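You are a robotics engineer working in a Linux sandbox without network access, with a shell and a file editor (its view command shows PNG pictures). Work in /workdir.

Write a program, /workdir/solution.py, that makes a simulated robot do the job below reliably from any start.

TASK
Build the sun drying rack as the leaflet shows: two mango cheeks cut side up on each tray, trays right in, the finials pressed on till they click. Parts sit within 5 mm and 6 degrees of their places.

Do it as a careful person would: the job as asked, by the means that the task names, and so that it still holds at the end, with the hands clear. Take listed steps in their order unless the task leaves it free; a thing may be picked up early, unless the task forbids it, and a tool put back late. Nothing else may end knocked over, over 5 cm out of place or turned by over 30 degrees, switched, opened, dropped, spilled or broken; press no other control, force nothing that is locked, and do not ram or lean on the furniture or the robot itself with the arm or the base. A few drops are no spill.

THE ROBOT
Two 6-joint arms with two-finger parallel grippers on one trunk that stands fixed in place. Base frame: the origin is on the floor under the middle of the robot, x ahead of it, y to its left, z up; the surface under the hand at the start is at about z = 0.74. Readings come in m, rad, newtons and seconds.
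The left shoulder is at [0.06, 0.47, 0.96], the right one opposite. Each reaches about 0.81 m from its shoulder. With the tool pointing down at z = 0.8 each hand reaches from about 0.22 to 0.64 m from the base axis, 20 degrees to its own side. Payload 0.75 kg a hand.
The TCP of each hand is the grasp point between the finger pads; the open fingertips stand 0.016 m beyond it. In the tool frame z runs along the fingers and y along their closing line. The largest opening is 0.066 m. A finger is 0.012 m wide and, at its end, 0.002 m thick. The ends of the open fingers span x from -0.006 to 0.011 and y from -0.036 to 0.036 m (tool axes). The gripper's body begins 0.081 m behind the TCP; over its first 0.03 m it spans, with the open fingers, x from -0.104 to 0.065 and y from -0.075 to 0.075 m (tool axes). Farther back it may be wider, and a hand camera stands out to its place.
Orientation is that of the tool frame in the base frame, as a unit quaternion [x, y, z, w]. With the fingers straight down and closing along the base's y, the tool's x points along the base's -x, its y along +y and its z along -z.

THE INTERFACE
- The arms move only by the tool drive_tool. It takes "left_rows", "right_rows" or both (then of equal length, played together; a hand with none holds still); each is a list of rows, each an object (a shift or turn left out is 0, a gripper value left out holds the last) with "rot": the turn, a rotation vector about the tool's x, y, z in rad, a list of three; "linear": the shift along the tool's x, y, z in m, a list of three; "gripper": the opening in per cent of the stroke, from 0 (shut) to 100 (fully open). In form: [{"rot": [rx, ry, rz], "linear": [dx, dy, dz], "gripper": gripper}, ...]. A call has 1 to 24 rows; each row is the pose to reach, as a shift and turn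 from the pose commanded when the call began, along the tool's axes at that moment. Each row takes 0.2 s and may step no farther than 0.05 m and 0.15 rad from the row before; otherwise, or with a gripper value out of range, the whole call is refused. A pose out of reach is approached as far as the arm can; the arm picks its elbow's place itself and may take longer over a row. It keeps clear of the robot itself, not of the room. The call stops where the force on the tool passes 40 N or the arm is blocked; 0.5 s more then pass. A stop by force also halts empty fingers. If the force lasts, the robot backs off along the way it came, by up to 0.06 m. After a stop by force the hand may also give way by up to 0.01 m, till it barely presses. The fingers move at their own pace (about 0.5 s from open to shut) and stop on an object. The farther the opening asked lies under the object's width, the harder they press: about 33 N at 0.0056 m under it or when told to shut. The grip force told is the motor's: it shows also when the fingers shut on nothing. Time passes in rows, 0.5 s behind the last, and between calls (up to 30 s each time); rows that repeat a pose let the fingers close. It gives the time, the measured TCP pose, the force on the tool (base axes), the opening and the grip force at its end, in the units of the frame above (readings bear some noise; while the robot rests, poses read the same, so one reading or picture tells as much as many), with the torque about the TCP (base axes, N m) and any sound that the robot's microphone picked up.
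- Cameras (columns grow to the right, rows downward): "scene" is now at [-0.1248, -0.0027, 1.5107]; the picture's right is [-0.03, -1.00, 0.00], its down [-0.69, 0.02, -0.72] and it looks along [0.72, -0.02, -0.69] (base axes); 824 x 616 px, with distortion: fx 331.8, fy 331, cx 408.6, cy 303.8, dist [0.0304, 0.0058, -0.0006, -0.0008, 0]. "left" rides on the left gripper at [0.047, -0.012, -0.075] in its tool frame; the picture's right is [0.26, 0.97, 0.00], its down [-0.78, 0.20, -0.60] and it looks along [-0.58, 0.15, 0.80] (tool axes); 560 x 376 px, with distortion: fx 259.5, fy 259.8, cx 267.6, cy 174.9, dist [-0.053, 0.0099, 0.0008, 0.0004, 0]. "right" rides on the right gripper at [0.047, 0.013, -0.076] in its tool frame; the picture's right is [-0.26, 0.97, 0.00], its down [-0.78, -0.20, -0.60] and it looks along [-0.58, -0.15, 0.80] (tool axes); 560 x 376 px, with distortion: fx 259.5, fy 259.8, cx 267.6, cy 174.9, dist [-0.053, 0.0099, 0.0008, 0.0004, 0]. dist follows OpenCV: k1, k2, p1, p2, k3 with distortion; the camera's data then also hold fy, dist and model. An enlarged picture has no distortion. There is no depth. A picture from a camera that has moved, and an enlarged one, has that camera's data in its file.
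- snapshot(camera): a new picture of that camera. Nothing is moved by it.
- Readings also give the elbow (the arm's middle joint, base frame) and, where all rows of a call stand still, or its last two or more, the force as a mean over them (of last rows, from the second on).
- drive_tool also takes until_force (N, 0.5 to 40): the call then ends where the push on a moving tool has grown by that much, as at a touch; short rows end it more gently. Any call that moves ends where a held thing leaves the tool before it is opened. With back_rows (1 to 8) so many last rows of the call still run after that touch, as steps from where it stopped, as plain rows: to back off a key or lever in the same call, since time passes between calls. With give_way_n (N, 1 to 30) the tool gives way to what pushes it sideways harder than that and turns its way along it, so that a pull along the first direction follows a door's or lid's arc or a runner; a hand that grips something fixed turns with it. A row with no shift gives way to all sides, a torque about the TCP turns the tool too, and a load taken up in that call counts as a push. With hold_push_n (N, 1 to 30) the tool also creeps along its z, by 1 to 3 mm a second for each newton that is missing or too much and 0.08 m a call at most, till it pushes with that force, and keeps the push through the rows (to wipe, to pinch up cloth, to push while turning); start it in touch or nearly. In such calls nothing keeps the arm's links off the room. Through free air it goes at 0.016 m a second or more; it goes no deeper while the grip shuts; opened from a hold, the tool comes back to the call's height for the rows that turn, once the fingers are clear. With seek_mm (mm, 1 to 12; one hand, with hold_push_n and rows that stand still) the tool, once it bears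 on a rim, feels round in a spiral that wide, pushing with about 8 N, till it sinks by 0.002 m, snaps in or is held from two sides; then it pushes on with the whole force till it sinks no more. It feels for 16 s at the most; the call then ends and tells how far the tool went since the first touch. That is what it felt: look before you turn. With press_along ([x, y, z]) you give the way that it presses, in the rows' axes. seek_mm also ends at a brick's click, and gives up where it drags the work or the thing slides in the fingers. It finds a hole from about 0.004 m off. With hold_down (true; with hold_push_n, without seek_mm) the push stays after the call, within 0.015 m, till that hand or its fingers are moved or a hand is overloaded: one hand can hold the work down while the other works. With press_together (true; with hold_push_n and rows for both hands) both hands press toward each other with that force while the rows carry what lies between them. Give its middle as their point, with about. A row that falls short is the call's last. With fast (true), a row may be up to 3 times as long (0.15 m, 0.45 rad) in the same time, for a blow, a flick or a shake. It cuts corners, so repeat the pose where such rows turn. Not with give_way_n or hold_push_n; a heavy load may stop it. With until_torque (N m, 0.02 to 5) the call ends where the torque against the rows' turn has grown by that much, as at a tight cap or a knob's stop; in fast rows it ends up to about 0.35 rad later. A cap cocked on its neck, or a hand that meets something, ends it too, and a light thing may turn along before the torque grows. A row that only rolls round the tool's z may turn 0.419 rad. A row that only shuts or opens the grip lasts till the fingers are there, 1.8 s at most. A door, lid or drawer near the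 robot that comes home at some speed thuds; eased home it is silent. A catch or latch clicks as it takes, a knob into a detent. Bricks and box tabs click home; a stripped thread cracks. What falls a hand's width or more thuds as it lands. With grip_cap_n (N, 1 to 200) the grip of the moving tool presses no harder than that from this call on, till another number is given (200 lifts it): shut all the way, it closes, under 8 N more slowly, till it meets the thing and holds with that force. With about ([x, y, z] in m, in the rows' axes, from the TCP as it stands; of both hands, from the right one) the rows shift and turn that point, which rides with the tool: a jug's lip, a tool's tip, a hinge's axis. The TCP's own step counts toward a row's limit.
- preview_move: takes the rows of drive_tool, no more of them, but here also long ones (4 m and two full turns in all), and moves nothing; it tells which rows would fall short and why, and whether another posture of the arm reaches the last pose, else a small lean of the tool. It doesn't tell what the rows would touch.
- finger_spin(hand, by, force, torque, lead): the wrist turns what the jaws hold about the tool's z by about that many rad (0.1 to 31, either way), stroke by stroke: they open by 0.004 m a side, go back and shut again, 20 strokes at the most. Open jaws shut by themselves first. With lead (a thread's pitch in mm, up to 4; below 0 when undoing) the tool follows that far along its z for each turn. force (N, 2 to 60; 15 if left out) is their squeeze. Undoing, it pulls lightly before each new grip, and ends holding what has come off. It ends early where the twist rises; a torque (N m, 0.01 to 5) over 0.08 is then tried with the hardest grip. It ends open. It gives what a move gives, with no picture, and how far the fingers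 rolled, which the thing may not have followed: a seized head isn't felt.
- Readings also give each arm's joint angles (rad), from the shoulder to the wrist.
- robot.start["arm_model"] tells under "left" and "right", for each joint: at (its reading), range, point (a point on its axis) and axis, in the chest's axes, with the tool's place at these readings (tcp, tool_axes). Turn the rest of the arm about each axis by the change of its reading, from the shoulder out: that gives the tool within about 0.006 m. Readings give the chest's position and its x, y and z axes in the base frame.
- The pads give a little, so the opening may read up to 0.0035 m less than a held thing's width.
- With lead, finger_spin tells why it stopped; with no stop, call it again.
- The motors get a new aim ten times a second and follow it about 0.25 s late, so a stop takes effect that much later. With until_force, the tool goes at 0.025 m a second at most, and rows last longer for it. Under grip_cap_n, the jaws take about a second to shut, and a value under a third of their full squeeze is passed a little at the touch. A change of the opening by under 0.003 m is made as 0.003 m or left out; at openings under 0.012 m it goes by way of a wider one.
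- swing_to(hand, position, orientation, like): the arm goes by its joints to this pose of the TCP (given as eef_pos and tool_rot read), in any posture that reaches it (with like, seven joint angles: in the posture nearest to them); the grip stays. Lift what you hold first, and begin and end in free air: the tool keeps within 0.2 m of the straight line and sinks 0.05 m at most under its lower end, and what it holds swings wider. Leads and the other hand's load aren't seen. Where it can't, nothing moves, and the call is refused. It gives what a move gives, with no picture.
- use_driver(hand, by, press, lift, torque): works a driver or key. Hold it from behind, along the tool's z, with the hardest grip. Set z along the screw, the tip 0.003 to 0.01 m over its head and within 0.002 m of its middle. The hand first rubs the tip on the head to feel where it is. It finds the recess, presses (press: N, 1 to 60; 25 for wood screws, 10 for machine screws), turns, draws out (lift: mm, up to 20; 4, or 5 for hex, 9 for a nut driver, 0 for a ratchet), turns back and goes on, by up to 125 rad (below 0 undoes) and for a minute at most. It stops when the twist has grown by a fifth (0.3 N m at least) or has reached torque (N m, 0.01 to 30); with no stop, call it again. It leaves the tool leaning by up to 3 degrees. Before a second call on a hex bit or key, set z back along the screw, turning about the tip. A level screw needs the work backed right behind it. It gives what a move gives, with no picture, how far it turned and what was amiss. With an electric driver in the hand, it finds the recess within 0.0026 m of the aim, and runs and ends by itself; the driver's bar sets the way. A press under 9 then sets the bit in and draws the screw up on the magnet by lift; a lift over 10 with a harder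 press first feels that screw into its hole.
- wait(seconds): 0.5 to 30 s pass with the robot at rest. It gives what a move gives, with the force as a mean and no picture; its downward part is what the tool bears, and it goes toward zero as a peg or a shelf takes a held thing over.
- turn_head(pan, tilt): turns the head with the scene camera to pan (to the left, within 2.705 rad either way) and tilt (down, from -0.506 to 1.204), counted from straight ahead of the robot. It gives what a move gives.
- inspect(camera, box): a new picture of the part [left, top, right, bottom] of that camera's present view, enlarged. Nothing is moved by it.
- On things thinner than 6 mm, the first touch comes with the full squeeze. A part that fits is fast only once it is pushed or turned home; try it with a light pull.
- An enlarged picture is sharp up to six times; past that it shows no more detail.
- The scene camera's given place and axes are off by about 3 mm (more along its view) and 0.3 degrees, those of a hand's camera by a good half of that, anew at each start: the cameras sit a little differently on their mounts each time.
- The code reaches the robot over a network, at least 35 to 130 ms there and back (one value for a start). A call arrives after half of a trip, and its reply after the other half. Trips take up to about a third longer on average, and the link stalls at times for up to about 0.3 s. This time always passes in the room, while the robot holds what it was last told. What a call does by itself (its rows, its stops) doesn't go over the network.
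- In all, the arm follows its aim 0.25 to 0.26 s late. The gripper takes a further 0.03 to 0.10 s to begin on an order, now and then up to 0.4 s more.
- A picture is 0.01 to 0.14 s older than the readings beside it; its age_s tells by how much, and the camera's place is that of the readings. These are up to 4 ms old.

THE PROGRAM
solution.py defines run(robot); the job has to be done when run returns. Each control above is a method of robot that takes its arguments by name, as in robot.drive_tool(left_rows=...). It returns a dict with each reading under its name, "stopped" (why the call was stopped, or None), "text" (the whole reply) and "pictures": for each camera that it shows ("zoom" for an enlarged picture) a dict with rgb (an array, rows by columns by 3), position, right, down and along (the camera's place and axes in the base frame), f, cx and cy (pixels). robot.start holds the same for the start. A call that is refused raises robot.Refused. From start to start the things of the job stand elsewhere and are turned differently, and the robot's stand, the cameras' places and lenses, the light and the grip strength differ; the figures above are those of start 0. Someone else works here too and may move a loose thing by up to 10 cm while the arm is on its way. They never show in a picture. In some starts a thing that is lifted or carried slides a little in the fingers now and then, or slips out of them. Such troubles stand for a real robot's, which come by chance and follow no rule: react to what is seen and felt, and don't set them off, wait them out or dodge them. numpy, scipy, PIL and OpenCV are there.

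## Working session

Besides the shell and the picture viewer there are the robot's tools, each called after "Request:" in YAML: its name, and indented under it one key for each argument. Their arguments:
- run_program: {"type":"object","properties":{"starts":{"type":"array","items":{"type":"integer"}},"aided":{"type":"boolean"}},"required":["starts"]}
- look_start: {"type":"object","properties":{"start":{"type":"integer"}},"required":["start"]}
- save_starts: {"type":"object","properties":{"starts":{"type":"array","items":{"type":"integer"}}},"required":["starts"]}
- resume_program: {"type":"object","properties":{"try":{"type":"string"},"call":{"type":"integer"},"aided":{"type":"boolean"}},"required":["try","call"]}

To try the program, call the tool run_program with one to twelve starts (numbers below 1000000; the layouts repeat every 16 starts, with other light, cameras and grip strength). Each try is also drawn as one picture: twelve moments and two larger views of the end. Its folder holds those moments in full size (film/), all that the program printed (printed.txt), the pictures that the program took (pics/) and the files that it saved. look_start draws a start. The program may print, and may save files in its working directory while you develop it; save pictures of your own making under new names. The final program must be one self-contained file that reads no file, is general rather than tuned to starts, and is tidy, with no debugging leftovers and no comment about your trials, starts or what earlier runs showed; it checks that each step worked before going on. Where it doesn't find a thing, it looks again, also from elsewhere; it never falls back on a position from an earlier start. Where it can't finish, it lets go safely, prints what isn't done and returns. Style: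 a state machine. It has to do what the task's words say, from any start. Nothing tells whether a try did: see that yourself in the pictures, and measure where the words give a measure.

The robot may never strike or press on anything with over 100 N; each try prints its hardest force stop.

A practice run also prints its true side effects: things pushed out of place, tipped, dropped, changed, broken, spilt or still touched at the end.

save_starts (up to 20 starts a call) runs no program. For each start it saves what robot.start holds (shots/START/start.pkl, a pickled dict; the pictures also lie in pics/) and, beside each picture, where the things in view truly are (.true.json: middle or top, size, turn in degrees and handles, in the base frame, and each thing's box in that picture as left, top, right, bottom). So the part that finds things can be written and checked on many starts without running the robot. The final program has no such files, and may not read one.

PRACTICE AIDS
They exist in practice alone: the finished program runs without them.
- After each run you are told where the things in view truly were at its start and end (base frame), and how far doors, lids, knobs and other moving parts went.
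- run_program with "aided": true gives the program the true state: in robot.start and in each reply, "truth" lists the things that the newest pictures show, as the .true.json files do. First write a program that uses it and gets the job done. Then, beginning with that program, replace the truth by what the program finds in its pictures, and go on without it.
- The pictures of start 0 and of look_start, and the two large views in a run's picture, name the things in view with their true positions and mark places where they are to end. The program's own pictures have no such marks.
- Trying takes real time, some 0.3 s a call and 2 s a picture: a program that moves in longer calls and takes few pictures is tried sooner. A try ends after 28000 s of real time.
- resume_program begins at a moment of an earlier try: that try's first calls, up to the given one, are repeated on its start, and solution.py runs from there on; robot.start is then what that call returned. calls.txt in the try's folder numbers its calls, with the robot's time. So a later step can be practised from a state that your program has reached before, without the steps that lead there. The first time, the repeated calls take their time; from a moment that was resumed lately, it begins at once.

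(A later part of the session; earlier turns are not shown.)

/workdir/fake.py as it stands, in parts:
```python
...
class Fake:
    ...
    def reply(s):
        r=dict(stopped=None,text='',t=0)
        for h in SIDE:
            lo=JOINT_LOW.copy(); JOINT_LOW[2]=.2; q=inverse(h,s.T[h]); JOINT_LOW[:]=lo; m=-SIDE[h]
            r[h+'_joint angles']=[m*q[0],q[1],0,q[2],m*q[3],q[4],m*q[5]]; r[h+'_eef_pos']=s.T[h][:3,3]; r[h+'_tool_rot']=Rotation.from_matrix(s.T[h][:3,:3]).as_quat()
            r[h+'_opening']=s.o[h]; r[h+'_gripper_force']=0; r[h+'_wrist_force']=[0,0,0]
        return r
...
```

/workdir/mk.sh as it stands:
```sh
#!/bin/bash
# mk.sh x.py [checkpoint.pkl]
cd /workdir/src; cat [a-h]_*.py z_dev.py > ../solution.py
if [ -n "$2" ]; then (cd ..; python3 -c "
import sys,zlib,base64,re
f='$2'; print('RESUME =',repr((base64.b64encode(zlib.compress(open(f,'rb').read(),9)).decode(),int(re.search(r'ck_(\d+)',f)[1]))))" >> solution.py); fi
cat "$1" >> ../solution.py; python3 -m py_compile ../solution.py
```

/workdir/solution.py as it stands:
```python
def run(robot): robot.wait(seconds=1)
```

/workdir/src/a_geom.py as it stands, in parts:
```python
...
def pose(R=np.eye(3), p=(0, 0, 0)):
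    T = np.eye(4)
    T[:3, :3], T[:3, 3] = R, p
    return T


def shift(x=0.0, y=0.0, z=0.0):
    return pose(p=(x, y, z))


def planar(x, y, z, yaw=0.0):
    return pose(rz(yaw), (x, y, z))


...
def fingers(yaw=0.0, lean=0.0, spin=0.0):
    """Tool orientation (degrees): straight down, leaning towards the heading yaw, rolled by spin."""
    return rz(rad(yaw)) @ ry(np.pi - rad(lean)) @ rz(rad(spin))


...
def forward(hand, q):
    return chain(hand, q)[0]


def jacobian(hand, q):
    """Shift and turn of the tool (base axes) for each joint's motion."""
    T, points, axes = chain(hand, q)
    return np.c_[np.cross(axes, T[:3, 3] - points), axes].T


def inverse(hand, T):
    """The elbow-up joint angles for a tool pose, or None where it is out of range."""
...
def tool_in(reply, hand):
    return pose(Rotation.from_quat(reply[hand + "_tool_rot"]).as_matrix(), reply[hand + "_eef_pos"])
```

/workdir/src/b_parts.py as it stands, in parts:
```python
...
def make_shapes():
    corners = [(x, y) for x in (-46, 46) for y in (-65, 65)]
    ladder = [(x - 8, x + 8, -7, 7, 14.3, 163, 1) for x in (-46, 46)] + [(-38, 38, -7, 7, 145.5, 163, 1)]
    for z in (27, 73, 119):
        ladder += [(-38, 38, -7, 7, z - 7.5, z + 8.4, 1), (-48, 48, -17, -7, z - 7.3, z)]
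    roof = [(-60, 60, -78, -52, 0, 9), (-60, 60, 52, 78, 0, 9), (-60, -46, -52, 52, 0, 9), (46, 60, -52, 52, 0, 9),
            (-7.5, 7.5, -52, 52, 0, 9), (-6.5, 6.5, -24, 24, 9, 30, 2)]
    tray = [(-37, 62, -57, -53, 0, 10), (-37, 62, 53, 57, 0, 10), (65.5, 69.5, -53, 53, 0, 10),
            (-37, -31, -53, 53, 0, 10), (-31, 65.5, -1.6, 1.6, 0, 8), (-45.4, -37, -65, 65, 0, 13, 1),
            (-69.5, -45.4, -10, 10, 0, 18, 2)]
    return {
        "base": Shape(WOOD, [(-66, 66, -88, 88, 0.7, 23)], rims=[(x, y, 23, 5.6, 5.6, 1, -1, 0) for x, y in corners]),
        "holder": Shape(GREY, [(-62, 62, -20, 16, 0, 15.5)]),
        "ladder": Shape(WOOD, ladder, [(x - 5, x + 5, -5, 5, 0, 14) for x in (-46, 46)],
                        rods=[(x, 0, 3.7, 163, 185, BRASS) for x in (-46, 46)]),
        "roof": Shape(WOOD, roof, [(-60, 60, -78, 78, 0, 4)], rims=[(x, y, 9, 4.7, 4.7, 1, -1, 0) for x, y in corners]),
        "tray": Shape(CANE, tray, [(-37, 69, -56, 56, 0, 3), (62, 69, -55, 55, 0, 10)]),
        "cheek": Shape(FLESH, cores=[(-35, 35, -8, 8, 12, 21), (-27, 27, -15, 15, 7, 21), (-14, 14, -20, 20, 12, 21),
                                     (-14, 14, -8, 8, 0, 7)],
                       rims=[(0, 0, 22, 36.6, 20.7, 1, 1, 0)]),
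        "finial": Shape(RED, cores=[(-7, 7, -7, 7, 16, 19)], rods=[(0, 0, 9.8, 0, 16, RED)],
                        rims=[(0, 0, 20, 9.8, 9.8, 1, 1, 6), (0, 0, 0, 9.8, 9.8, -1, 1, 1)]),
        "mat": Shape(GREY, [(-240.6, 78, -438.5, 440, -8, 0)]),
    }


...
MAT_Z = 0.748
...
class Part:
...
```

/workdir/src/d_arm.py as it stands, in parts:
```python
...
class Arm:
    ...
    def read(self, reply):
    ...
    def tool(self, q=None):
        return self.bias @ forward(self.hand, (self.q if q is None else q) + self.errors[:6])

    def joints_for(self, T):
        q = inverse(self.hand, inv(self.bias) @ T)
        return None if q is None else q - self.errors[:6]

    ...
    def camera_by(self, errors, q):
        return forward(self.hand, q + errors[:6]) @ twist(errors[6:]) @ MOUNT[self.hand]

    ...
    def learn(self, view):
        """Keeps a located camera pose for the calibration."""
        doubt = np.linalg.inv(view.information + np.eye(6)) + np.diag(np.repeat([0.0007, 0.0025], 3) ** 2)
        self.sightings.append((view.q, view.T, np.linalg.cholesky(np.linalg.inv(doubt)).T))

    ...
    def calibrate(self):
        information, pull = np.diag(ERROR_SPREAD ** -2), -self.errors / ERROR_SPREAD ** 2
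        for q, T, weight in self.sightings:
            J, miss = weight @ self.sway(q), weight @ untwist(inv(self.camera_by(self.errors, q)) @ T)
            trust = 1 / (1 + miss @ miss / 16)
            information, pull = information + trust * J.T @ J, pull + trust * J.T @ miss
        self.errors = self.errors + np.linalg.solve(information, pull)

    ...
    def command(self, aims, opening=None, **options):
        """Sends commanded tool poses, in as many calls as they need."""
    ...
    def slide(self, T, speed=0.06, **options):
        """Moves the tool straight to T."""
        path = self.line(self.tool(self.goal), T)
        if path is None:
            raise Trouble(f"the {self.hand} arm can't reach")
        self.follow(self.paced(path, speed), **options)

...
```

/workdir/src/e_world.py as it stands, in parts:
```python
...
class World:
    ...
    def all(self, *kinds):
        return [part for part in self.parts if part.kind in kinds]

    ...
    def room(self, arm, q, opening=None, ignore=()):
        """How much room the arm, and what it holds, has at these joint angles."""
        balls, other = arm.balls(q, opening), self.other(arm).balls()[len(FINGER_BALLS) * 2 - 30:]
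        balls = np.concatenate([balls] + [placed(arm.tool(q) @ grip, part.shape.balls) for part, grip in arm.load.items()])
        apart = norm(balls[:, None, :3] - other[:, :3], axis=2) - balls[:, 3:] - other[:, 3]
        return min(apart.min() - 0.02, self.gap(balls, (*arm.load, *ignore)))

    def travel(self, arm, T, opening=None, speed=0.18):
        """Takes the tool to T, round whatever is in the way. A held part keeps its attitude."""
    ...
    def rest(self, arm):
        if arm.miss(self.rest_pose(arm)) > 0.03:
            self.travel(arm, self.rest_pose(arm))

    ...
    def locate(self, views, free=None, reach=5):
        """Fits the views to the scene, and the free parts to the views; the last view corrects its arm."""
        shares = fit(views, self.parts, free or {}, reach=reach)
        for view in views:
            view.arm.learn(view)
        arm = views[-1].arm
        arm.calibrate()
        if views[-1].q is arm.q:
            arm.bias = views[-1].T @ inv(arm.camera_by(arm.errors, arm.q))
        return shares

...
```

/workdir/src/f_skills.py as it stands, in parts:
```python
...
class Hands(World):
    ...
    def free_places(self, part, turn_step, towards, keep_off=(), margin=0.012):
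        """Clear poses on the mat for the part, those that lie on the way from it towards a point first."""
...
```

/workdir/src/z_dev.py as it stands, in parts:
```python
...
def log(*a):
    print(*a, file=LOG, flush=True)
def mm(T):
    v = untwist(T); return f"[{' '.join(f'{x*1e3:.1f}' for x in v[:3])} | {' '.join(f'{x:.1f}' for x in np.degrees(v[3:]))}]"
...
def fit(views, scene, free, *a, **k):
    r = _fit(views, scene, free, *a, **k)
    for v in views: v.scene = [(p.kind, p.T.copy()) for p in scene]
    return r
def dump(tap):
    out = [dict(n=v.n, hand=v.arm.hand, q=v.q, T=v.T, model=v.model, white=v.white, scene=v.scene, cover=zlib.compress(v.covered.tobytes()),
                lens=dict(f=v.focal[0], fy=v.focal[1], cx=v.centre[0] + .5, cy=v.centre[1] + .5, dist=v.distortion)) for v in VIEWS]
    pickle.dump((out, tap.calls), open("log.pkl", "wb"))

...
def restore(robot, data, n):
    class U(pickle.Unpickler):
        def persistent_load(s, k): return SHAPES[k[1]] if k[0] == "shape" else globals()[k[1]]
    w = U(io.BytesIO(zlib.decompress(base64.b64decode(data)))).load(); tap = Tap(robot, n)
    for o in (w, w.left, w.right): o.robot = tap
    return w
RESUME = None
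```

```bash
cd /workdir && cat src/f_skills.py
```

```text
# ---------------------------------------------------------------- handling parts

# Spreads of a part's pose: in the fingers (tool axes), lately measured, newly set down, and left alone on the mat.
IN_HAND = np.array([0.003, 0.0015, 0.003, 0.03, 0.06, 0.03])
STEADY = np.array([0.0007, 0.0007, 0.0007, 0.006, 0.006, 0.006])
SET_DOWN = np.array([0.003, 0.003, 0.002, 0.02, 0.02, 0.03])
AT_REST = np.array([0.003, 0.003, 0, 0, 0, 0.03])
GRIP_FORCE = {"cheek": 4}
FULL_FORCE = 200


class Grasp:
    """A tool pose in a part's frame: point (mm) lies depth (mm) behind the fingertips, on a part width (mm) wide."""

    def __init__(self, point, R, depth, width, cost=0.0, slack=14):
        self.T = pose(R, np.array(point) / 1000) @ shift(-0.002, 0, depth / 1000 - 0.016)
        self.width, self.cost = width / 1000, cost
        self.opening = min(STROKE, (width + slack) / 1000)


def make_grasps():
    leans = [(lean, spin) for lean in range(-60, 61, 5) for spin in (0, 180)]
    return {
        "pin": [Grasp((-46, 0, 175), fingers(yaw, lean), 7, 7.4, abs(lean - 40) / 40 + abs(yaw - 20) / 60)
                for yaw in range(0, 61, 10) for lean in range(30, 76, 5)],
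        "rung": [Grasp((0, 0, 154), fingers(0, lean, spin), 11, 14, abs(lean) / 60) for lean, spin in leans],
        "tray": [Grasp((-57.5, 0, 11), fingers(0, lean, spin), 6 - abs(lean) / 30, 20, abs(lean - 20) / 100 + spin / 400)
                 for lean, spin in leans],
        "cheek": [Grasp((0, 0, 20), fingers(0, lean, spin), 8, 42, abs(lean) / 40, 12) for lean, spin in leans],
        "roof": [Grasp((0, 0, 21), fingers(yaw, lean, spin), 7 - abs(lean) / 30, width, abs(lean) / 100, 12)
                 for lean, spin in leans for yaw, width in ((0, 48), (90, 13))],
        "finial": [Grasp((0, 0, 11), fingers(yaw, lean), 6 - lean / 30, 20, lean / 60)
                   for yaw in range(0, 360, 15) for lean in (0, 15, 30, 40, 45, 50, 54, 57, 60, 63)],
    }


GRASPS = make_grasps()
Plan = namedtuple("Plan", "cost arm grasp here there")


def corners(part, T=None):
    low, high = part.shape.low.min(0), part.shape.high.max(0)
    return apply(part.T if T is None else T, [np.where([i & 1, i & 2, i & 4], high, low) for i in range(8)])


def strain(q):
    """A cost for postures that are nearly stretched or have a nearly straight wrist."""
    return max(0, 0.8 - q[2]) * 6 + max(0, 0.3 - q[4]) * 6


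def footprint(image, shape, T, corner):
    """Draws what the shape at T covers from above into a map with that corner."""
    cells = (apply(T, shape.points)[:, :2] - corner) / MAP_STEP
    return cv2.fillConvexPoly(image, cv2.convexHull(np.round(cells[:, ::-1]).astype(np.int32)), 1)


class Hands(World):
    """Picking up, carrying, watching and putting down."""

    def riders(self, part):
        """The cheeks that lie on a tray."""
        return [cheek for cheek in self.all("cheek") if part.kind == "tray"
                and np.all(np.abs(apply(inv(part.T), cheek.at) - [0.0165, 0, 0.008]) < [0.05, 0.055, 0.014])]

    # -- choosing how

    def reach_cost(self, arm, part, T, grasp, margin=0.002):
        """What it costs to hold the part by the grasp at T and above it; infinite if that can't be done."""
        qs = []
        for up in (0, 0.025):
            qs.append(arm.joints_for(shift(z=up) @ T @ grasp.T))
            if qs[-1] is None or np.any((qs[-1] < JOINT_LOW + 0.12) | (qs[-1] > JOINT_HIGH - 0.04)):
                return np.inf
        balls = arm.balls(qs[0], grasp.opening)
        body, moving = balls[2 * len(FINGER_BALLS):], (part, *self.riders(part))
        gap = min(self.gap(body, moving), part.shape.distance(apply(inv(T), body[:, :3]), body[:, 3], 1),
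                  self.gap(balls, (*moving, *self.all("mat"))) + 0.003)
        return max(strain(q) for q in qs) + max(0, 0.010 - gap) * 100 if gap > margin else np.inf

    def options(self, part, T, grasps=None):
        """Every way to hold the part at T, the cheapest first."""
        plans = (Plan(grasp.cost + self.reach_cost(arm, part, T, grasp), arm, grasp, T, T)
                 for arm in (self.right, self.left) for grasp in grasps or GRASPS[part.kind])
        return sorted((plan for plan in plans if plan.cost < np.inf), key=lambda plan: plan.cost)

    def cheapest(self, part, plans, T):
        """The cheapest of the plans whose hold also serves with the part at T and on the way between, or None."""
        best, least = None, np.inf
        for cost, arm, grasp, here, _ in plans:
            for there in part.like_poses(T) if cost < least else ():
                turn = abs(yaw_of(inv(here) @ there))
                total = cost + 0.1 * turn + self.reach_cost(arm, part, there, grasp) if turn < rad(170) else np.inf
                if total < least and arm.line(*(shift(z=0.025) @ P @ grasp.T for P in (here, there)), inv(grasp.T)):
                    best, least = Plan(total, arm, grasp, here, there), total
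        return best

    def plan(self, part, goal, grasps=None):
        """How to take the part from where it is (there) to the goal (here) in one grip, or None."""
        return self.cheapest(part, self.options(part, goal, grasps), part.T)

    def free_places(self, part, turn_step, towards, keep_off=(), margin=0.012):
        """Clear poses on the mat for the part, those that lie on the way from it towards a point first."""
        taken = 1 - footprint(np.zeros(MAP_SIZE, np.uint8), SHAPES["mat"], self.base.T, MAP_CORNER)
        for other in (*self.parts, *keep_off):
            if other is not part and other.kind != "mat":
                footprint(taken, other.shape, other.T, MAP_CORNER)
        clear = cv2.distanceTransform(1 - taken, cv2.DIST_L2, 5) * MAP_STEP
        found = []
        for yaw in yaw_of(self.base.T) + rad(np.arange(0, 360 / part.symmetry, turn_step)):
            outline = footprint(np.zeros((121, 121), np.uint8), part.shape, planar(0, 0, 0, yaw), -60 * MAP_STEP)
            cells = cv2.erode(clear, outline).reshape(26, 10, 52, 10).transpose(0, 2, 1, 3).reshape(26, 52, 100)
            for i, j in np.argwhere(cells.max(2) >= margin):
                at = MAP_CORNER + MAP_STEP * (np.array([i, j]) * 10 + divmod(cells[i, j].argmax(), 10))
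                detour = norm(at - part.at[:2]) + 1.5 * norm(at - towards[:2])
                found.append((detour - 8 * min(cells[i, j].max(), 0.03), planar(*at, MAT_Z, yaw)))
        return [T for _, T in sorted(found, key=lambda item: item[0])]

    def stopover(self, part, goal, grasps=None, suits=lambda first, second: True):
        """Plans from where the part is to a free spot where it can change grips, and from the goal back to that spot."""
        starts, ends, found = self.options(part, part.T, grasps), self.options(part, goal, grasps), []
        for spot in self.free_places(part, 30, goal[:3, 3]):
            second = self.cheapest(part, ends, spot)
            first = second and self.cheapest(part, [plan for plan in starts if suits(plan, second)], spot)
            if first:
                found.append((first.cost + second.cost + 0.05 * len(found), first, second))
                if len(found) > 10:
                    break
        if not found:
            raise Trouble(f"no way to bring the {part.kind} to its place")
        return min(found, key=lambda item: item[0])[1:]

    # -- taking and leaving

    def fetch(self, part, goal):
        """Lifts the part with a grip that serves at the goal, after setting it down once if it needs that."""
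        plan = self.plan(part, goal)
        if not plan:
            self.move(part, self.stopover(part, goal)[0])
            plan = self.plan(part, goal)
        if not plan:
            raise Trouble(f"no grip on the {part.kind} serves")
        part.T = plan.there
        self.pick(plan.arm, part, plan.grasp)
        self.lift(plan.arm, 0.028)
        return plan.arm

    def move(self, part, plan):
        self.pick(plan.arm, part, plan.grasp)
        self.lift(plan.arm, 0.028)
        self.put_down(plan.arm, plan.there)

    def move_aside(self, part, keep_off):
        starts = self.options(part, part.T)
        for spot in self.free_places(part, 45, part.at, keep_off):
            plan = self.cheapest(part, starts, spot)
            if plan and plan.cost < starts[0].cost + 1:
                return self.move(part, plan)
        raise Trouble(f"no free place for the {part.kind}")

    def approach(self, arm, part, grasp):
        """The pose that the fingers come from: back along the tool and above the grasp, if there is room."""
        T = part.T @ grasp.T
        for up, back in ((0.016, 0.026), (0.03, 0.01), (0.006, 0.035), (0.035, 0), (0.024, 0)):
            near = shift(z=up) @ T @ shift(z=-back)
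            path = arm.line(near, T)
            if path and min(self.room(arm, q, grasp.opening, (part, *self.all("mat"))) for q in path) > -0.002:
                return near
        raise Trouble(f"no room to reach the {part.kind}")

    def pick(self, arm, part, grasp):
        """Closes the fingers on the part, after one more look from close by."""
        self.make_way(arm, part.T @ grasp.T)
        self.travel(arm, self.approach(arm, part, grasp), grasp.opening)
        log("pick", part.kind, arm.hand, "grasp", mm(grasp.T))
        self.recheck(part, self.picture(arm))
        T = part.T @ grasp.T
        arm.slide(between(T, arm.tool(arm.goal), 0.5), 0.05)
        arm.settle(between(T, arm.tool(arm.goal), 1), 0.002, tries=1)
        arm.slide(T, 0.03)
        arm.settle(T, 0.002, tries=2)
        log("  at grasp", mm(inv(T) @ arm.tool()))
        self.close_on(arm, part, grasp)

    def close_on(self, arm, part, grasp):
        """Shuts the fingers and notes how the part lies in them: they centre it and turn it along their pads."""
        riders = {rider: inv(part.T) @ rider.T for rider in self.riders(part)}
        arm.set_fingers(0, GRIP_FORCE.get(part.kind, FULL_FORCE))
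        log("  closed", arm.opening, arm.reply[arm.hand + "_gripper_force"], mm(inv(part.T @ grasp.T) @ arm.tool()))
        if abs(arm.opening + 0.0015 - grasp.width) > 0.004:
            arm.set_fingers(grasp.opening)
            raise Trouble(f"the fingers missed the {part.kind}", part)
        grip = twist(untwist(inv(arm.tool()) @ part.T @ grasp.T) * [1, 0, 1, 0.5, 1, 0.5]) @ inv(grasp.T)
        arm.load, arm.width = {part: grip, **{rider: grip @ T for rider, T in riders.items()}}, arm.opening
        arm.carry_along()

    def make_way(self, arm, T):
        """Sends the other arm to rest if it is near the tool pose T."""
        other = self.other(arm)
        mine, its = placed(T, hand_balls(STROKE)), other.balls()
        if (norm(mine[:, None, :3] - its[:, :3], axis=2) - mine[:, 3:] - its[:, 3]).min() < 0.07:
            self.rest(other)

    @staticmethod
    def move_held(arm, T, speed=0.05, **options):
        """Moves the held part straight to T."""
        arm.slide(T @ inv(arm.grip), speed, **options)

    def lift(self, arm, height):
        self.move_held(arm, shift(z=height) @ arm.tool(arm.goal) @ arm.grip)

    def carry(self, arm, T):
        self.make_way(arm, T @ inv(arm.grip))
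        self.travel(arm, T @ inv(arm.grip), speed=0.11)

    def lower(self, arm, T, onto=None):
        """Carries the held part over T, checks the grip and the part that it goes onto, and lowers it till it bears."""
        self.carry(arm, shift(z=0.02) @ T)
        view = self.picture(arm)
        self.measure(arm, [view], True)
        if onto:
            T = inv(onto.T) @ T
            self.recheck(onto, view)
            T = onto.T @ T
        self.move_held(arm, shift(z=0.006) @ T, 0.04)
        arm.settle(shift(z=0.006) @ T @ inv(arm.grip), 0.0015, arm.grip)
        self.move_held(arm, shift(z=-0.0005) @ T, 0.025, free=False)
        log("  lowered", mm(inv(T) @ arm.held.T), arm.reply[arm.hand + "_wrist_force"])

    def put_down(self, arm, T, onto=None):
        part = arm.held
        self.lower(arm, T, onto)
        self.release(arm)
        part.T = planar(*part.at[:2], T[2, 3], yaw_of(part.T))
        self.recheck(part, self.picture(arm))
        log("  put", mm(inv(T) @ part.T))

    def recheck(self, part, view):
        """Touches up the place of a part that lies at rest, and makes sure that it is still there."""
        before = part.T
        count, share = self.locate([view], {p: AT_REST for p in (part, *self.riders(part))})[part]
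        log("  recheck", self.robot.n, part.kind, count, round(share, 2), mm(inv(before) @ part.T))
        if share < 0.45:
            raise Trouble(f"the {part.kind} is not where it was", part)

    def release(self, arm, slack=0.008):
        """Opens the fingers a little and draws them off the part."""
        arm.load = {}
        arm.set_fingers(min(STROKE, arm.width + slack), FULL_FORCE)
        for up, back in ((0.016, 0.022), (0.026, 0.005), (0.006, 0.03)):
            away = shift(z=up) @ arm.tool() @ shift(z=-back)
            if arm.joints_for(away) is not None:
                break
        arm.slide(away, 0.05)

    # -- watching

    def measure(self, arm, views, steady):
        """Fits what the arm holds to the views. A steady grip is only touched up, unless it no longer fits."""
        part, before = arm.held, arm.held.T
        for slack, reaches in ((0.2, (5,)), (1, (14, 5)))[not steady:]:
            arm.carry_along()
            free = {p: adjoint(inv(grip)) * IN_HAND * slack for p, grip in arm.load.items()}
            for reach in reaches:
                count, share = self.locate(views, free, reach)[part]
            if share > 0.6:
                break
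        arm.note_load(arm.load)
        log("  measure", self.robot.n, slack, count, round(share, 2), "moved", mm(inv(before) @ part.T))
        if share < 0.35 and count > 20:
            raise Trouble(f"the {part.kind} is not seen in the fingers")

    def watch(self, arm, points, sights=()):
        """Measures with the other hand's camera how the held part lies."""
        self.measure(arm, self.views_of(self.other(arm), points, sights), not sights)

    def align(self, arm, T, points, within, about=np.eye(4)):
        """Brings the frame about of the held part to where it is with the part at T, as the other hand sees it."""
        for _ in range(5):
            self.move_held(arm, T)
            arm.settle(T @ inv(arm.grip), 0.7 * within, arm.grip @ about)
            self.watch(arm, points)
            log("  align", mm(inv(T) @ arm.held.T))
            if arm.miss(T @ inv(arm.grip), arm.grip @ about) < within:
                break
```

```bash
cd /workdir && cat src/g_build.py src/h_job.py src/z_dev.py src/x5.py
```

```text
# ---------------------------------------------------------------- the leaflet's steps

# Places in the base's frame, and the cheeks' places in a tray's frame.
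LADDER_PLACES = [planar(0, 0.065, 0.0087), planar(0, -0.065, 0.0087, np.pi)]
TRAY_PLACES = [shift(-0.0165, 0, 0.0357 + 0.046 * level) for level in range(3)]
ROOF_PLACE = shift(z=0.1717)
FINIAL_PLACES = [shift(x, y, 0.1807) for x in (0.046, -0.046) for y in (-0.065, 0.065)]
LOADING_PLACE = shift(x=-0.167)
CHEEK_PLACES = [shift(0.0165, y, 0.003) for y in (0.027, -0.027)]


class Builder(Hands):
    """The single steps of the assembly."""

    def find(self, kind, T, *limits):
        """The part of this kind that lies at T, or None."""
        return next((part for part in self.all(kind) if part.is_at(T, *limits)), None)

    def loose(self, kind):
        """The parts of this kind that are not yet in the rack or on a tray."""
        riding = [rider for tray in self.all("tray") for rider in self.riders(tray)]
        return [part for part in self.all(kind) if part not in riding
                and np.any(np.abs(apply(inv(self.base.T), part.at)[:2]) > (0.07, 0.09))]

    def nearest(self, kind, T):
        return min(self.loose(kind), key=lambda part: norm(part.at - T[:3, 3]))

    @staticmethod
    def sights(arm, distance, *lines):
        """Sight lines, as heading and elevation, for the arm's partner from its own side of the rack."""
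        return [(SIDE[arm.hand] * heading, elevation, distance) for heading, elevation in lines]

    def confirm_at(self, eye, part, T, points):
        """Looks at a part that was let go, and checks that it is at T."""
        free = {p: SET_DOWN for p in (part, *self.riders(part))}
        count, share = self.locate([self.picture(eye, points)], free)[part]
        log("  confirm", self.robot.n, part.kind, count, round(share, 2), mm(inv(T) @ part.T))
        if share < 0.4 or not part.is_at(T):
            raise Trouble(f"the {part.kind} is not in its place")

    def thread(self, arm, goal, points, depth):
        """Lowers the held part till its pegs or holes have taken, depth above the goal, and lets it go at the goal."""
        part = arm.held
        for _ in range(4):
            self.align(arm, shift(z=depth + 0.003) @ goal, points, 0.0011)
            self.move_held(arm, shift(z=depth - 0.007) @ goal, 0.02, free=False)
            self.watch(arm, points)
            log("  entered", mm(inv(goal) @ part.T))
            if (corners(part) - corners(part, goal))[:4, 2].max() < depth - 0.003:
                break
            self.lift(arm, 0.014)
        else:
            raise Trouble(f"the {part.kind} does not go into its place")
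        self.move_held(arm, goal, 0.02, free=False)
        self.release(arm, 0.012)
        part.T = goal
        self.confirm_at(self.other(arm), part, goal, points)
        part.T = goal

    # -- ladders

    def fetch_ladder(self, ladder, goal):
        """Lifts a ladder. One that has to turn round is stood on the mat half way, between the loosened fingers."""
        plan = self.plan(ladder, goal, GRASPS["pin"] + GRASPS["rung"])
        if plan:
            self.pick(plan.arm, ladder, plan.grasp)
            self.lift(plan.arm, 0.028)
            return plan.arm

        def swings(first, second):
            same = first.arm is second.arm and first.grasp.T[:3, 1] @ second.grasp.T[:3, 1] > 0.9
            return same and first.arm.line(second.there @ first.grasp.T, second.there @ second.grasp.T)

        first, second = self.stopover(ladder, goal, GRASPS["rung"], swings)
        arm = first.arm
        log("turn via", mm(inv(self.base.T) @ first.there), mm(first.grasp.T), mm(second.grasp.T))
        self.pick(arm, ladder, first.grasp)
        self.lift(arm, 0.028)
        self.lower(arm, first.there)
        arm.load = {}
        arm.set_fingers(arm.width + 0.005)
        ladder.T = planar(*ladder.at[:2], MAT_Z, yaw_of(ladder.T))
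        arm.slide(ladder.T @ second.grasp.T, 0.07)
        arm.settle(ladder.T @ second.grasp.T, 0.002)
        self.close_on(arm, ladder, second.grasp)
        self.lift(arm, 0.028)
        return arm

    def stand_ladder(self, goal):
        ladder = self.nearest("ladder", goal)
        arm = self.fetch_ladder(ladder, goal)
        self.carry(arm, shift(z=0.024) @ goal)
        points = np.r_[corners(ladder), corners(ladder, goal)]
        far_side = (goal[1, 3] - self.base.at[1]) * SIDE[arm.hand] < 0
        self.watch(arm, points, self.sights(arm, 0.28, *(((15, 20), (70, 20)) if far_side else ((0, 30), (32, 18)))))
        self.thread(arm, goal, points, 0.0143)

    # -- trays and cheeks

    def in_the_way(self):
        """The small parts that lie on the loading place."""
        area = Part("tray", self.base.T @ LOADING_PLACE)
        found = []
        for part in self.loose("cheek") + self.loose("finial"):
            balls = placed(inv(area.T) @ part.T, part.shape.balls) * [1, 1, 0, 0]
            if area.shape.distance(balls[:, :3], balls[:, 3], 1) < 0.010:
                found.append(part)
        return found, area

    def bring_tray(self, tray):
        place = self.base.T @ LOADING_PLACE
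        self.put_down(self.fetch(tray, place), place)

    def slide_in(self, tray, goal):
        """Takes the tray by its knob and slides it along the ledges till its front bar meets the posts."""
        if not self.plan(tray, goal):
            self.bring_tray(tray)
        arm = self.fetch(tray, goal)
        entry = goal @ shift(-0.115, 0, 0.004)
        self.carry(arm, entry @ shift(x=-0.012))
        points = np.r_[corners(tray), corners(tray, goal)]
        self.watch(arm, points, self.sights(arm, 0.26, (80, 15), (40, 45)))
        self.align(arm, entry, points, 0.0016, shift(x=0.065))
        for x, z in ((-0.075, 0.004), (-0.010, 0.002)):
            self.move_held(arm, goal @ shift(x, 0, z), 0.04, free=False)
            self.watch(arm, points)
            log("  in", x, mm(inv(goal) @ tray.T), arm.reply[arm.hand + "_wrist_force"])
            if abs(apply(inv(goal), tray.at)[0] - x) > 0.008:
                raise Trouble("the tray sticks")
        self.move_held(arm, goal @ shift(0.002), 0.02, free=False)
        log("  home", mm(inv(goal) @ tray.T), arm.reply[arm.hand + "_wrist_force"])
        self.release(arm)
        self.confirm_at(self.other(arm), tray, goal, points)

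    def draw_out(self, tray):
        """Draws the tray out of the rack and sets it on the loading place."""
        start, place = tray.T, self.base.T @ LOADING_PLACE
        plan = self.plan(tray, place)
        if not plan:
            raise Trouble("the tray's knob is out of reach")
        self.pick(plan.arm, tray, plan.grasp)
        self.move_held(plan.arm, start @ shift(-0.004, 0, 0.003), 0.03, free=False)
        self.move_held(plan.arm, start @ shift(-0.160, 0, 0.004), 0.05, free=False)
        self.put_down(plan.arm, place)

    def lay_cheek(self, tray, place):
        cheek = self.find("cheek", tray.T @ place, 0.02, 180) or self.nearest("cheek", tray.T @ place)
        self.put_down(self.fetch(cheek, tray.T @ place), tray.T @ place, tray)

    # -- roof and finials

    def lay_roof(self, goal):
        roof = self.all("roof")[0]
        arm = self.fetch(roof, goal)
        self.carry(arm, shift(z=0.036) @ goal)
        points = np.r_[corners(roof), corners(roof, goal)]
        self.watch(arm, points, self.sights(arm, 0.25, (20, 12), (65, 35)))
        self.thread(arm, goal, points, 0.022)

    def press_finial(self, goal):
        side = np.sign(goal[1, 3] - self.base.at[1])
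        finial = max(self.loose("finial"), key=lambda part: side * part.at[1])
        arm = self.fetch(finial, goal)
        self.carry(arm, shift(z=0.024) @ goal)
        points = np.r_[corners(finial), corners(finial, goal)]
        self.watch(arm, points, self.sights(arm, 0.20, (10, 15), (75, 15)))
        self.align(arm, shift(z=0.016) @ goal, points, 0.0009)
        checkpoint(self, "finial")
        self.move_held(arm, shift(z=0.006) @ goal, 0.02, free=False)
        self.watch(arm, points)
        log("  entered", mm(inv(goal) @ finial.T), arm.reply[arm.hand + "_wrist_force"])
        raise NotImplementedError


# ---------------------------------------------------------------- the state machine


class Job(Builder):
    """Each state does one step and the next is chosen from what the cameras last showed."""

    def __init__(self, robot):
        super().__init__(robot)
        self.last_seen = None
        self.fitted = set()

    def next_state(self):
        if not self.base:
            return self.survey,
        if self.missing():
            return self.search,
        for goal in self.base.T @ LADDER_PLACES:
            if not self.find("ladder", goal):
                return self.stand_ladder, goal
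        for level, goal in enumerate(self.base.T @ TRAY_PLACES):
            tray = self.find("tray", goal)
            if not tray or self.empty_places(tray):
                return self.tray_state(level, goal, tray)
        if not self.find("roof", self.base.T @ ROOF_PLACE):
            return self.lay_roof, self.base.T @ ROOF_PLACE
        for goal in self.base.T @ FINIAL_PLACES:
            if not self.find("finial", goal):
                return self.press_finial, goal
        return None,

    def tray_state(self, level, goal, racked):
        """A tray is fitted first, then drawn out to where the fingers have room for its cheeks, and slid in again."""
        blocking, area = self.in_the_way()
        if blocking:
            return self.move_aside, blocking[0], [area]
        if racked:
            self.fitted.add(level)
            return self.draw_out, racked
        tray = self.nearest("tray", area.T)
        if level not in self.fitted or not self.empty_places(tray):
            return self.slide_in, tray, goal
        if not tray.is_at(area.T, 0.012, 8):
            return self.bring_tray, tray
        return self.lay_cheek, tray, self.empty_places(tray)[0]

    def empty_places(self, tray):
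        return [place for place in CHEEK_PLACES if not self.find("cheek", tray.T @ place)]

    def search(self):
        near, self.last_seen = self.last_seen, None
        self.look_again(near)
        if self.missing():
            raise Trouble(f"a {self.missing()[0]} was not found")

    def recover(self, trouble):
        for arm in (self.left, self.right):
            if arm.held and arm.held is not trouble.lost:
                raise trouble
            arm.load = {}
        if trouble.lost:
            gone = (trouble.lost, *self.riders(trouble.lost))
            self.last_seen = trouble.lost.at
            self.parts = [part for part in self.parts if part not in gone]

    def run(self):
        for _ in range(80):
            state, *arguments = self.next_state()
            if not state:
                return
            checkpoint(self, state.__name__)
            try:
                state(*arguments)
            except Trouble as trouble:
                log("TROUBLE", self.robot.n, trouble); print("trouble", self.robot.n, state.__name__, trouble)
                self.troubles = getattr(self, "troubles", 0) + 1
                if self.troubles > 4:
                    raise
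                self.recover(trouble)


# ---- development only
import pickle, time, zlib, base64, io, traceback
LOG, VIEWS, T0 = open("log.txt", "w"), [], time.time()
np.set_printoptions(precision=3, suppress=True, linewidth=200)
def log(*a):
    print(*a, file=LOG, flush=True)
def mm(T):
    v = untwist(T); return f"[{' '.join(f'{x*1e3:.1f}' for x in v[:3])} | {' '.join(f'{x:.1f}' for x in np.degrees(v[3:]))}]"
class Tap:
    def __init__(s, robot, first=0):
        s.robot, s.start, s.n, s.calls = robot, robot.start, first, []
    def __getattr__(s, name):
        def call(**kw):
            r = getattr(s.robot, name)(**kw); s.n += 1
            s.calls.append((s.n, name, kw, {k: v for k, v in r.items() if k != "pictures"}))
            extra = [x for x in r["text"].split("\n") if not x.startswith(("left_", "right_", "chest", "head", "t:")) and "joints allow" not in x]
            if extra and name == "drive_tool": log("   #", s.n, r.get("t"), extra)
            return r
        return call
_picture = World.picture
def picture(self, arm, around=None):
    v = _picture(self, arm, around); v.n = self.robot.n; v.model = v.T; v.scene = None; VIEWS.append(v); return v
World.picture = picture
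_fit = fit
def fit(views, scene, free, *a, **k):
    r = _fit(views, scene, free, *a, **k)
    for v in views: v.scene = [(p.kind, p.T.copy()) for p in scene]
    return r
def dump(tap):
    out = [dict(n=v.n, hand=v.arm.hand, q=v.q, T=v.T, model=v.model, white=v.white, scene=v.scene, cover=zlib.compress(v.covered.tobytes()),
                lens=dict(f=v.focal[0], fy=v.focal[1], cx=v.centre[0] + .5, cy=v.centre[1] + .5, dist=v.distortion)) for v in VIEWS]
    pickle.dump((out, tap.calls), open("log.pkl", "wb"))

def checkpoint(w, name):
    robots = [(o, o.robot) for o in (w, w.left, w.right)]
    tap = w.robot
    for o, _ in robots: o.robot = None
    class P(pickle.Pickler):
        def persistent_id(s, o):
            if isinstance(o, Shape): return ("shape", [k for k in SHAPES if SHAPES[k] is o][0])
            if isinstance(o, type) and o.__name__ in globals() and globals()[o.__name__] is o: return ("class", o.__name__)
    b = io.BytesIO(); P(b).dump(w)
    for o, r in robots: o.robot = r
    open(f"ck_{tap.n:04d}_{name}.pkl", "wb").write(b.getvalue()); log("== checkpoint", tap.n, name, "t", w.right.reply["t"], round(time.time() - T0))
def restore(robot, data, n):
    class U(pickle.Unpickler):
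        def persistent_load(s, k): return SHAPES[k[1]] if k[0] == "shape" else globals()[k[1]]
    w = U(io.BytesIO(zlib.decompress(base64.b64decode(data)))).load(); tap = Tap(robot, n)
    for o in (w, w.left, w.right): o.robot = tap
    return w
RESUME = None
def run(robot):
    w = restore(robot, *RESUME) if RESUME else Job(Tap(robot)); tap = w.robot
    if type(w) is not Job:
        w.__class__ = Job; w.last_seen = None; w.fitted = set()
        for p in w.parts: p.symmetry = SYMMETRY.get(p.kind, 1)
    w.troubles = 0
    try:
        w.run()
    except Exception as e:
        print("ended by", repr(e)); log(traceback.format_exc())
    dump(tap)
```

```bash
cd /workdir && cat dv.py fake.py t12.py
```

```text
import pickle,json,sys,time,glob
for f in ('a_geom','b_parts','c_vision','d_arm','e_world','f_skills','g_build','h_job'): exec(open(f'/workdir/src/{f}.py').read())
np.set_printoptions(precision=3,suppress=True,linewidth=170)
log=print; checkpoint=lambda *a:None
def mm(T):
    v=untwist(T); return np.r_[v[:3]*1e3,np.degrees(v[3:])].round(1)
def campose(p):
    U,_,V=np.linalg.svd(np.c_[p['right'],p['down'],p['along']]); return pose(U@V,p['position'])
def overlay(v,scene,k=2,rot=True,used=None):
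    im=cv2.resize(v.rgb,None,fx=k,fy=k,interpolation=cv2.INTER_CUBIC)
    e=Edges(v,used or scene,scene,2)
    hit=(e.merit*(np.abs(e.offsets)<1)).max(1)
    for (a,b),h,c in zip((e.uv+.5)*k-.5,hit,e.crease): cv2.circle(im,(int(a*16),int(b*16)),14,(80,120,255) if c else (0,255,255) if h>.15 else (255,0,255),-1,cv2.LINE_AA,4)
    return np.ascontiguousarray(np.rot90(im,2)) if rot else im
def sheet(ims,cols,path='/workdir/pics/a.png'):
    h=max(i.shape[0] for i in ims); w=max(i.shape[1] for i in ims); S=np.zeros((h*-(-len(ims)//cols),w*cols,3),np.uint8)
    for k,i in enumerate(ims): S[k//cols*h:,k%cols*w:][:i.shape[0],:i.shape[1]]=i
    cv2.imwrite(path,S[...,::-1])
def true_scene(st):
    th=json.load(open(f'/workdir/shots/{st%16}/pics/000_scene.true.json'))['things']
    a=sorted([t['centre'] for t in th if t['name']=='ladder side'],key=lambda c:-c[1])[0]
    b=(a[0]-.005,a[1]+.140); sc=[Part('base',planar(*b,MAT_Z)),Part('mat',planar(*b,MAT_Z))]
    for y in(.005,-.060): sc+=[Part('ladder',planar(a[0],a[1]+y,.75)),Part('holder',planar(a[0],a[1]+y,MAT_Z))]
    for t in th:
        n=t['name'].split()[-1]
        if n!='side': sc.append(Part(n,planar(*t['centre'][:2],MAT_Z,rad(t['yaw']+90))))
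    return sc

import zlib,os
def load_run(d):
    V,C=pickle.load(open(f'/workdir/runs/{d}/log.pkl','rb'))
    F=sorted((f for f in glob.glob(f'/workdir/runs/{d}/pics/*.png') if '/000_' not in f),key=lambda f:int(f.split('/')[-1].split('_')[0]))
    for e,f in zip(V[::-1],F[::-1]): e['file']=f
    return V,C
def load_view(d,e):
    f=e['file']
    v=View(dict(rgb=cv2.imread(f)[...,::-1].copy(),**e['lens']),e['T'],e['white']); v.q=e['q']; v.n=e['n']; v.hand=e['hand']; v.model=e['model']
    v.covered=np.frombuffer(zlib.decompress(e['cover']),np.uint8).reshape(v.covered.shape).copy()
    v.scene=[Part(k,T) for k,T in e['scene'] or []]; return v

def show(d,ns,k=1.5,cols=2,bare=False):
    V,C=load_run(d); ims=[]
    for e in V:
        if e['n'] in ns:
            v=load_view(d,e); im=overlay(v,v.scene,k) if v.scene and not bare else np.ascontiguousarray(np.rot90(cv2.resize(v.rgb,None,fx=k,fy=k,interpolation=cv2.INTER_CUBIC),2))
            cv2.putText(im,str(e['n']),(5,20),0,.7,(255,255,0),2); ims.append(im)
    sheet(ims,cols)

def edgefit(d,kind,ns=None,reach=3):
    "mean displacement (mm) of each straight edge of a kind over a run's views"
    V,C=load_run(d); rows={}
    for e in V:
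        if not e['scene'] or (ns and e['n'] not in ns): continue
        v=load_view(d,e)
        for p in v.scene:
            if p.kind!=kind: continue
            E=Edges(v,[p],v.scene,reach)
            if not len(E.uv): continue
            L=apply(inv(p.T),E.points); sl=E.slope@p.T[:3,:3]
            idx=norm(L[:,None]-p.shape.points[None],axis=2).argmin(1)
            for i,s,o,m in zip(idx,sl,E.offsets[:,0],E.merit[:,0]):
                t=p.shape.tangent[i]; ax=np.abs(t).argmax()
                if abs(t[ax])<.999 or m<.08: continue
                P=(p.shape.points[i]+p.shape.rounding[i]*(p.shape.face1[i]+p.shape.face2[i]))*1000; P[ax]=np.nan
                rows.setdefault(str(P.round(1)),[]).append(np.r_[s/1000,o])
    for k,r in sorted(rows.items()):
        r=np.array(r)
        if len(r)<25: continue
        w=np.ones(len(r))
        for _ in range(6):
            H=r[:,:3].T@(r[:,:3]*w[:,None])+np.eye(3)*.5; x=np.linalg.solve(H,r[:,:3].T@(r[:,3]*w)); res=r[:,3]-r[:,:3]@x; w=1/(1+(res/.5)**2)
        print(k,len(r),x.round(1),'+-',np.sqrt(np.diag(np.linalg.inv(H))).round(1),'res',np.median(np.abs(res)).round(2))
from dv import *
import collections,traceback,dv
def quiet(*keep): dv.log=lambda *a:print("  ",*a) if a[0].startswith(keep) else None
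class Fake:
    def __init__(s,st):
        s.start=pickle.load(open(f'/workdir/shots/{st%16}/start.pkl','rb')); s.T={h:tool_in(s.start,h) for h in SIDE}; s.o={h:.066 for h in SIDE}; s.width=0; s.n=0; s.rows=0; s.pics=0
    def reply(s):
        r=dict(stopped=None,text='',t=0)
        for h in SIDE:
            lo=JOINT_LOW.copy(); JOINT_LOW[2]=.2; q=inverse(h,s.T[h]); JOINT_LOW[:]=lo; m=-SIDE[h]
            r[h+'_joint angles']=[m*q[0],q[1],0,q[2],m*q[3],q[4],m*q[5]]; r[h+'_eef_pos']=s.T[h][:3,3]; r[h+'_tool_rot']=Rotation.from_matrix(s.T[h][:3,:3]).as_quat()
            r[h+'_opening']=s.o[h]; r[h+'_gripper_force']=0; r[h+'_wrist_force']=[0,0,0]
        return r
    def drive_tool(s,**k):
        s.n+=1
        for h in SIDE:
            rows=k.get(h+'_rows')
            if rows:
                s.rows+=len(rows); s.T[h]=s.T[h]@twist(rows[-1]['linear']+rows[-1]['rot'])
                g=rows[0].get('gripper')
                if g is not None: s.o[h]=g*STROKE/100 if g>0 else s.width
        return s.reply()
USUAL_LAG[:]=0
Arm.expected_lag=lambda s,q:0*q
def world(st):
    r=Fake(st); w=Job(r); w.parts=true_scene(st); w.base=w.parts[0]
    for a in(w.left,w.right): a.white=np.zeros(3); w.travel(a,w.rest_pose(a))
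    def picture(arm,around=None): r.pics+=1; return None
    w.picture=picture; w.locate=lambda views,free=None,reach=5:collections.defaultdict(lambda:(100,.8))
    old=w.close_on
    def close_on(arm,part,grasp): r.width=grasp.width-.001; old(arm,part,grasp)
    w.close_on=close_on
    return w
def gdesc(g):
    z=g.T[:3,2]; return 'az%d lean%d x%s'%(round(np.degrees(np.arctan2(z[1],z[0]))),round(np.degrees(np.arccos(-z[2]))),g.T[:3,0].round(1))
exec(open('fake.py').read())
quiet(*sys.argv[1].split(','))
def pf(self,goal):
    side = np.sign(goal[1, 3] - self.base.at[1])
    finial = max(self.loose("finial"), key=lambda part: side * part.at[1])
    arm = self.fetch(finial, goal); z=arm.grip[2,:3]; print('      finial',arm.hand,'lean',np.degrees(np.arccos(-(inv(arm.grip))[2,2])).round())
    self.carry(arm, shift(z=0.024) @ goal)
    points = np.r_[corners(finial), corners(finial, goal)]
    self.watch(arm, points, self.sights(arm, 0.20, (10, 15), (75, 15)))
    self.move_held(arm,goal); self.release(arm)
Builder.press_finial=pf
for st in map(int,sys.argv[2:]):
    w=world(st); t=time.time()
    try: w.run()
    except Trouble as e:
        print(e,[f.name for f in traceback.extract_tb(e.__traceback__)])
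    print(st,w.robot.n,w.robot.pics,round(time.time()-t,1))
```

```bash
cd /workdir && python3 - <<'E'
import re
def sub(f,a,b,n=1):
    s=open(f).read(); assert s.count(a)>=1,(f,a); open(f,'w').write(s.replace(a,b) if n==0 else s.replace(a,b,n))
sub('src/g_build.py','''LADDER_PLACES = [planar(0, 0.065, 0.0087), planar(0, -0.065, 0.0087, np.pi)]
TRAY_PLACES = [shift(-0.0165, 0, 0.0357 + 0.046 * level) for level in range(3)]
ROOF_PLACE = shift(z=0.1717)
FINIAL_PLACES = [shift(x, y, 0.1807) for x in (0.046, -0.046) for y in (-0.065, 0.065)]''','''LADDER_PLACES = [planar(0, 0.065, 0.010), planar(0, -0.065, 0.010, np.pi)]
TRAY_PLACES = [shift(-0.017, 0, 0.038 + 0.046 * level) for level in range(3)]
ROOF_PLACE = shift(z=0.173)
FINIAL_PLACES = [shift(x, y, 0.182) for x in (0.046, -0.046) for y in (-0.065, 0.065)]''')
sub('src/g_build.py','shift(0.0165, y, 0.003)','shift(0.0165, y, 0.004)')
sub('src/b_parts.py','''    tray = [(-37, 62, -57, -53, 0, 10), (-37, 62, 53, 57, 0, 10), (65.5, 69.5, -53, 53, 0, 10),
            (-37, -31, -53, 53, 0, 10), (-31, 65.5, -1.6, 1.6, 0, 8), (-45.4, -37, -65, 65, 0, 13, 1),
            (-69.5, -45.4, -10, 10, 0, 18, 2)]''','''    tray = [(-37, 65, -57, -53, 0, 10), (-37, 65, 53, 57, 0, 10), (65.5, 69.5, -53, 53, 0, 10),
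            (-31, 65.5, -1.6, 1.6, 0, 8), (-45.4, -37, -65, 65, 0, 13, 1), (-69.5, -45.4, -10, 10, 0, 17.5, 2.5)]''')
sub('src/b_parts.py','[(-37, 69, -56, 56, 0, 3), (62, 69, -55, 55, 0, 10)]','[(-37, 69, -56, 56, 0, 3), (62, 69, -56, 56, 0, 10), (-37, -31, -56, 56, 0, 10)]')
sub('src/e_world.py','''        """Fits the views to the scene, and the free parts to the views; the last view corrects its arm."""
        shares = fit(views, self.parts, free or {}, reach=reach)
        for view in views:
            view.arm.learn(view)
        arm = views[-1].arm
        arm.calibrate()
        if views[-1].q is arm.q:
            arm.bias = views[-1].T @ inv(arm.camera_by(arm.errors, arm.q))
        return shares''','''        """Fits the views to the scene and the free parts to the views, and corrects the arms by that."""
        shares = fit(views, self.parts, free or {}, reach=reach)
        for view in views:
            arm = view.arm
            arm.learn(view)
            arm.calibrate()
            if view.q is arm.q:
                arm.bias = view.T @ inv(arm.camera_by(arm.errors, arm.q))
        return shares''')
E
cat > src/x6.py <<'E'
def run(robot):
    w = restore(robot, *RESUME); tap = w.robot
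    K = np.array([43, 265, 227, 10.4, 37, 10.4])
    out = []
    try:
        w.rest(w.left)
        arm = w.right
        f = Part("finial", planar(.5, -.2, MAT_Z))
        for target, yaw, lean, spin in (((.55, -.15, 0), 20, 50, 0), ((.42, -.1, 0), 70, 40, 0), ((.52, -.2, 0), -20, 40, 0)):
            f.T = planar(*target[:2], MAT_Z)
            for spot in w.free_places(f, 360, np.array(target), margin=0.025):
                T = pose(fingers(yaw, lean, spin), spot[:3, 3] + [0, 0, .004]) @ shift(z=-0.016)
                q = arm.joints_for(T)
                if q is not None and w.room(arm, q, 0, w.all("mat")) > 0.0: break
            w.travel(arm, shift(z=0.025) @ T, 0)
            arm.slide(shift(z=-0.004) @ T, 0.02, free=False)
            c0 = inverse("right", arm.aim); q0 = arm.q
            J = jacobian("right", q0)
            log("spot", mm(T), q0)
            for F in (0, 4, 8, 12, 16, 20, 24, 16, 8, 0):
                c = c0 + J.T @ [0, 0, -F, 0, 0, 0] / K
                arm.command([forward("right", c)] * 3)
                r = arm.reply; W = np.r_[r["right_wrist_force"], r["right_torque"]]
                out.append((c, arm.q, W))
                log(F, (c - arm.q) * 1e3, W, jacobian("right", arm.q).T @ W, mm(shift(*(forward("right", arm.q) - forward("right", q0))[:3, 3])))
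            down = (arm.tool()[:3, :3].T @ -EZ).tolist()
            try:
                arm.command([arm.aim] * 12, hold_push_n=15, press_along=down)
            except Exception as e:
                log("push", repr(e))
            log(arm.reply["text"], mm(shift(*(forward("right", arm.q) - forward("right", q0))[:3, 3])), (arm.q - q0) * 1e3)
            arm.aim = tool_in(arm.reply, "right"); arm.goal = arm.q
            arm.slide(shift(z=0.03) @ T, 0.05)
    except Exception as e:
        print("ended by", repr(e)); log(traceback.format_exc())
    pickle.dump(out, open("push.pkl", "wb")); dump(tap)
E
./mk.sh x6.py runs/009_start12/ck_0101_ladder.pkl
```

```text
(no output)
```

Request:
resume_program:
  try: "runs/009_start12"
  call: 101

```text
start 12: the program ran to its end; ended at 211 s after 18 calls; force stops 1, the hardest at 51 N; side effects: sun rack board is still touched; picture: runs/013_start12/film.png
truly, at the start (base frame, m): ladder side middle [0.575, -0.157, 0.842], turned -90.0 degrees; ladder side middle [0.575, -0.222, 0.842], turned -90.0 degrees; cane tray middle [0.573, 0.168, 0.757], turned -90.0 degrees; mango cheek middle [0.419, -0.067, 0.759], turned -78.0 degrees; mango cheek middle [0.438, -0.16, 0.759], turned -63.0 degrees; cane tray middle [0.573, 0.333, 0.757], turned -90.0 degrees; mango cheek middle [0.372, -0.287, 0.759], turned 5.0 degrees; mango cheek middle [0.447, -0.287, 0.759], turned 0.0 degrees; cane tray middle [0.411, 0.333, 0.757], turned -90.0 degrees; mango cheek middle [0.372, -0.392, 0.759], turned 10.0 degrees; mango cheek middle [0.447, -0.392, 0.759], turned 5.0 degrees; net roof middle [0.575, -0.359, 0.763], turned -90.0 degrees; red finial middle [0.375, 0.208, 0.758], turned -90.0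 degrees; red finial middle [0.455, 0.237, 0.758], turned -58.0 degrees; red finial middle [0.381, 0.083, 0.758], turned 162.0 degrees; red finial middle [0.462, 0.123, 0.758], turned 39.0 degrees
truly, at the end (base frame, m): ladder side middle [0.57, 0.043, 0.85], turned -90.0 degrees; ladder side middle [0.57, -0.077, 0.85], turned 90.0 degrees; cane tray middle [0.573, 0.168, 0.757], turned -90.0 degrees; mango cheek middle [0.419, -0.067, 0.759], turned -79.0 degrees; mango cheek middle [0.424, -0.217, 0.759], turned -63.0 degrees; cane tray middle [0.573, 0.333, 0.757], turned -90.0 degrees; mango cheek middle [0.372, -0.287, 0.759], turned 5.0 degrees; cane tray middle [0.411, 0.333, 0.757], turned -90.0 degrees; mango cheek middle [0.372, -0.392, 0.759], turned 10.0 degrees; mango cheek middle [0.447, -0.392, 0.759], turned 5.0 degrees; net roof middle [0.575, -0.359, 0.763], turned -90.0 degrees; red finial middle [0.375, 0.208, 0.758], turned -90.0 degrees; red finial middle [0.455, 0.237, 0.758], turned -58.0 degrees; red finial middle [0.381, 0.083, 0.758], turned 161.0 degrees; red finial middle [0.462, 0.123, 0.758], turned 39.0 degrees; rack work board middle [0.49, -0.017, 0.752], turned -90.0 degrees
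ended by Trouble('the right arm was stopped: stopped in row 12 (right hand): the force on the tool passed its limit at 51 N (the readings are from after the stop); the commanded pose is now the measured one')
```

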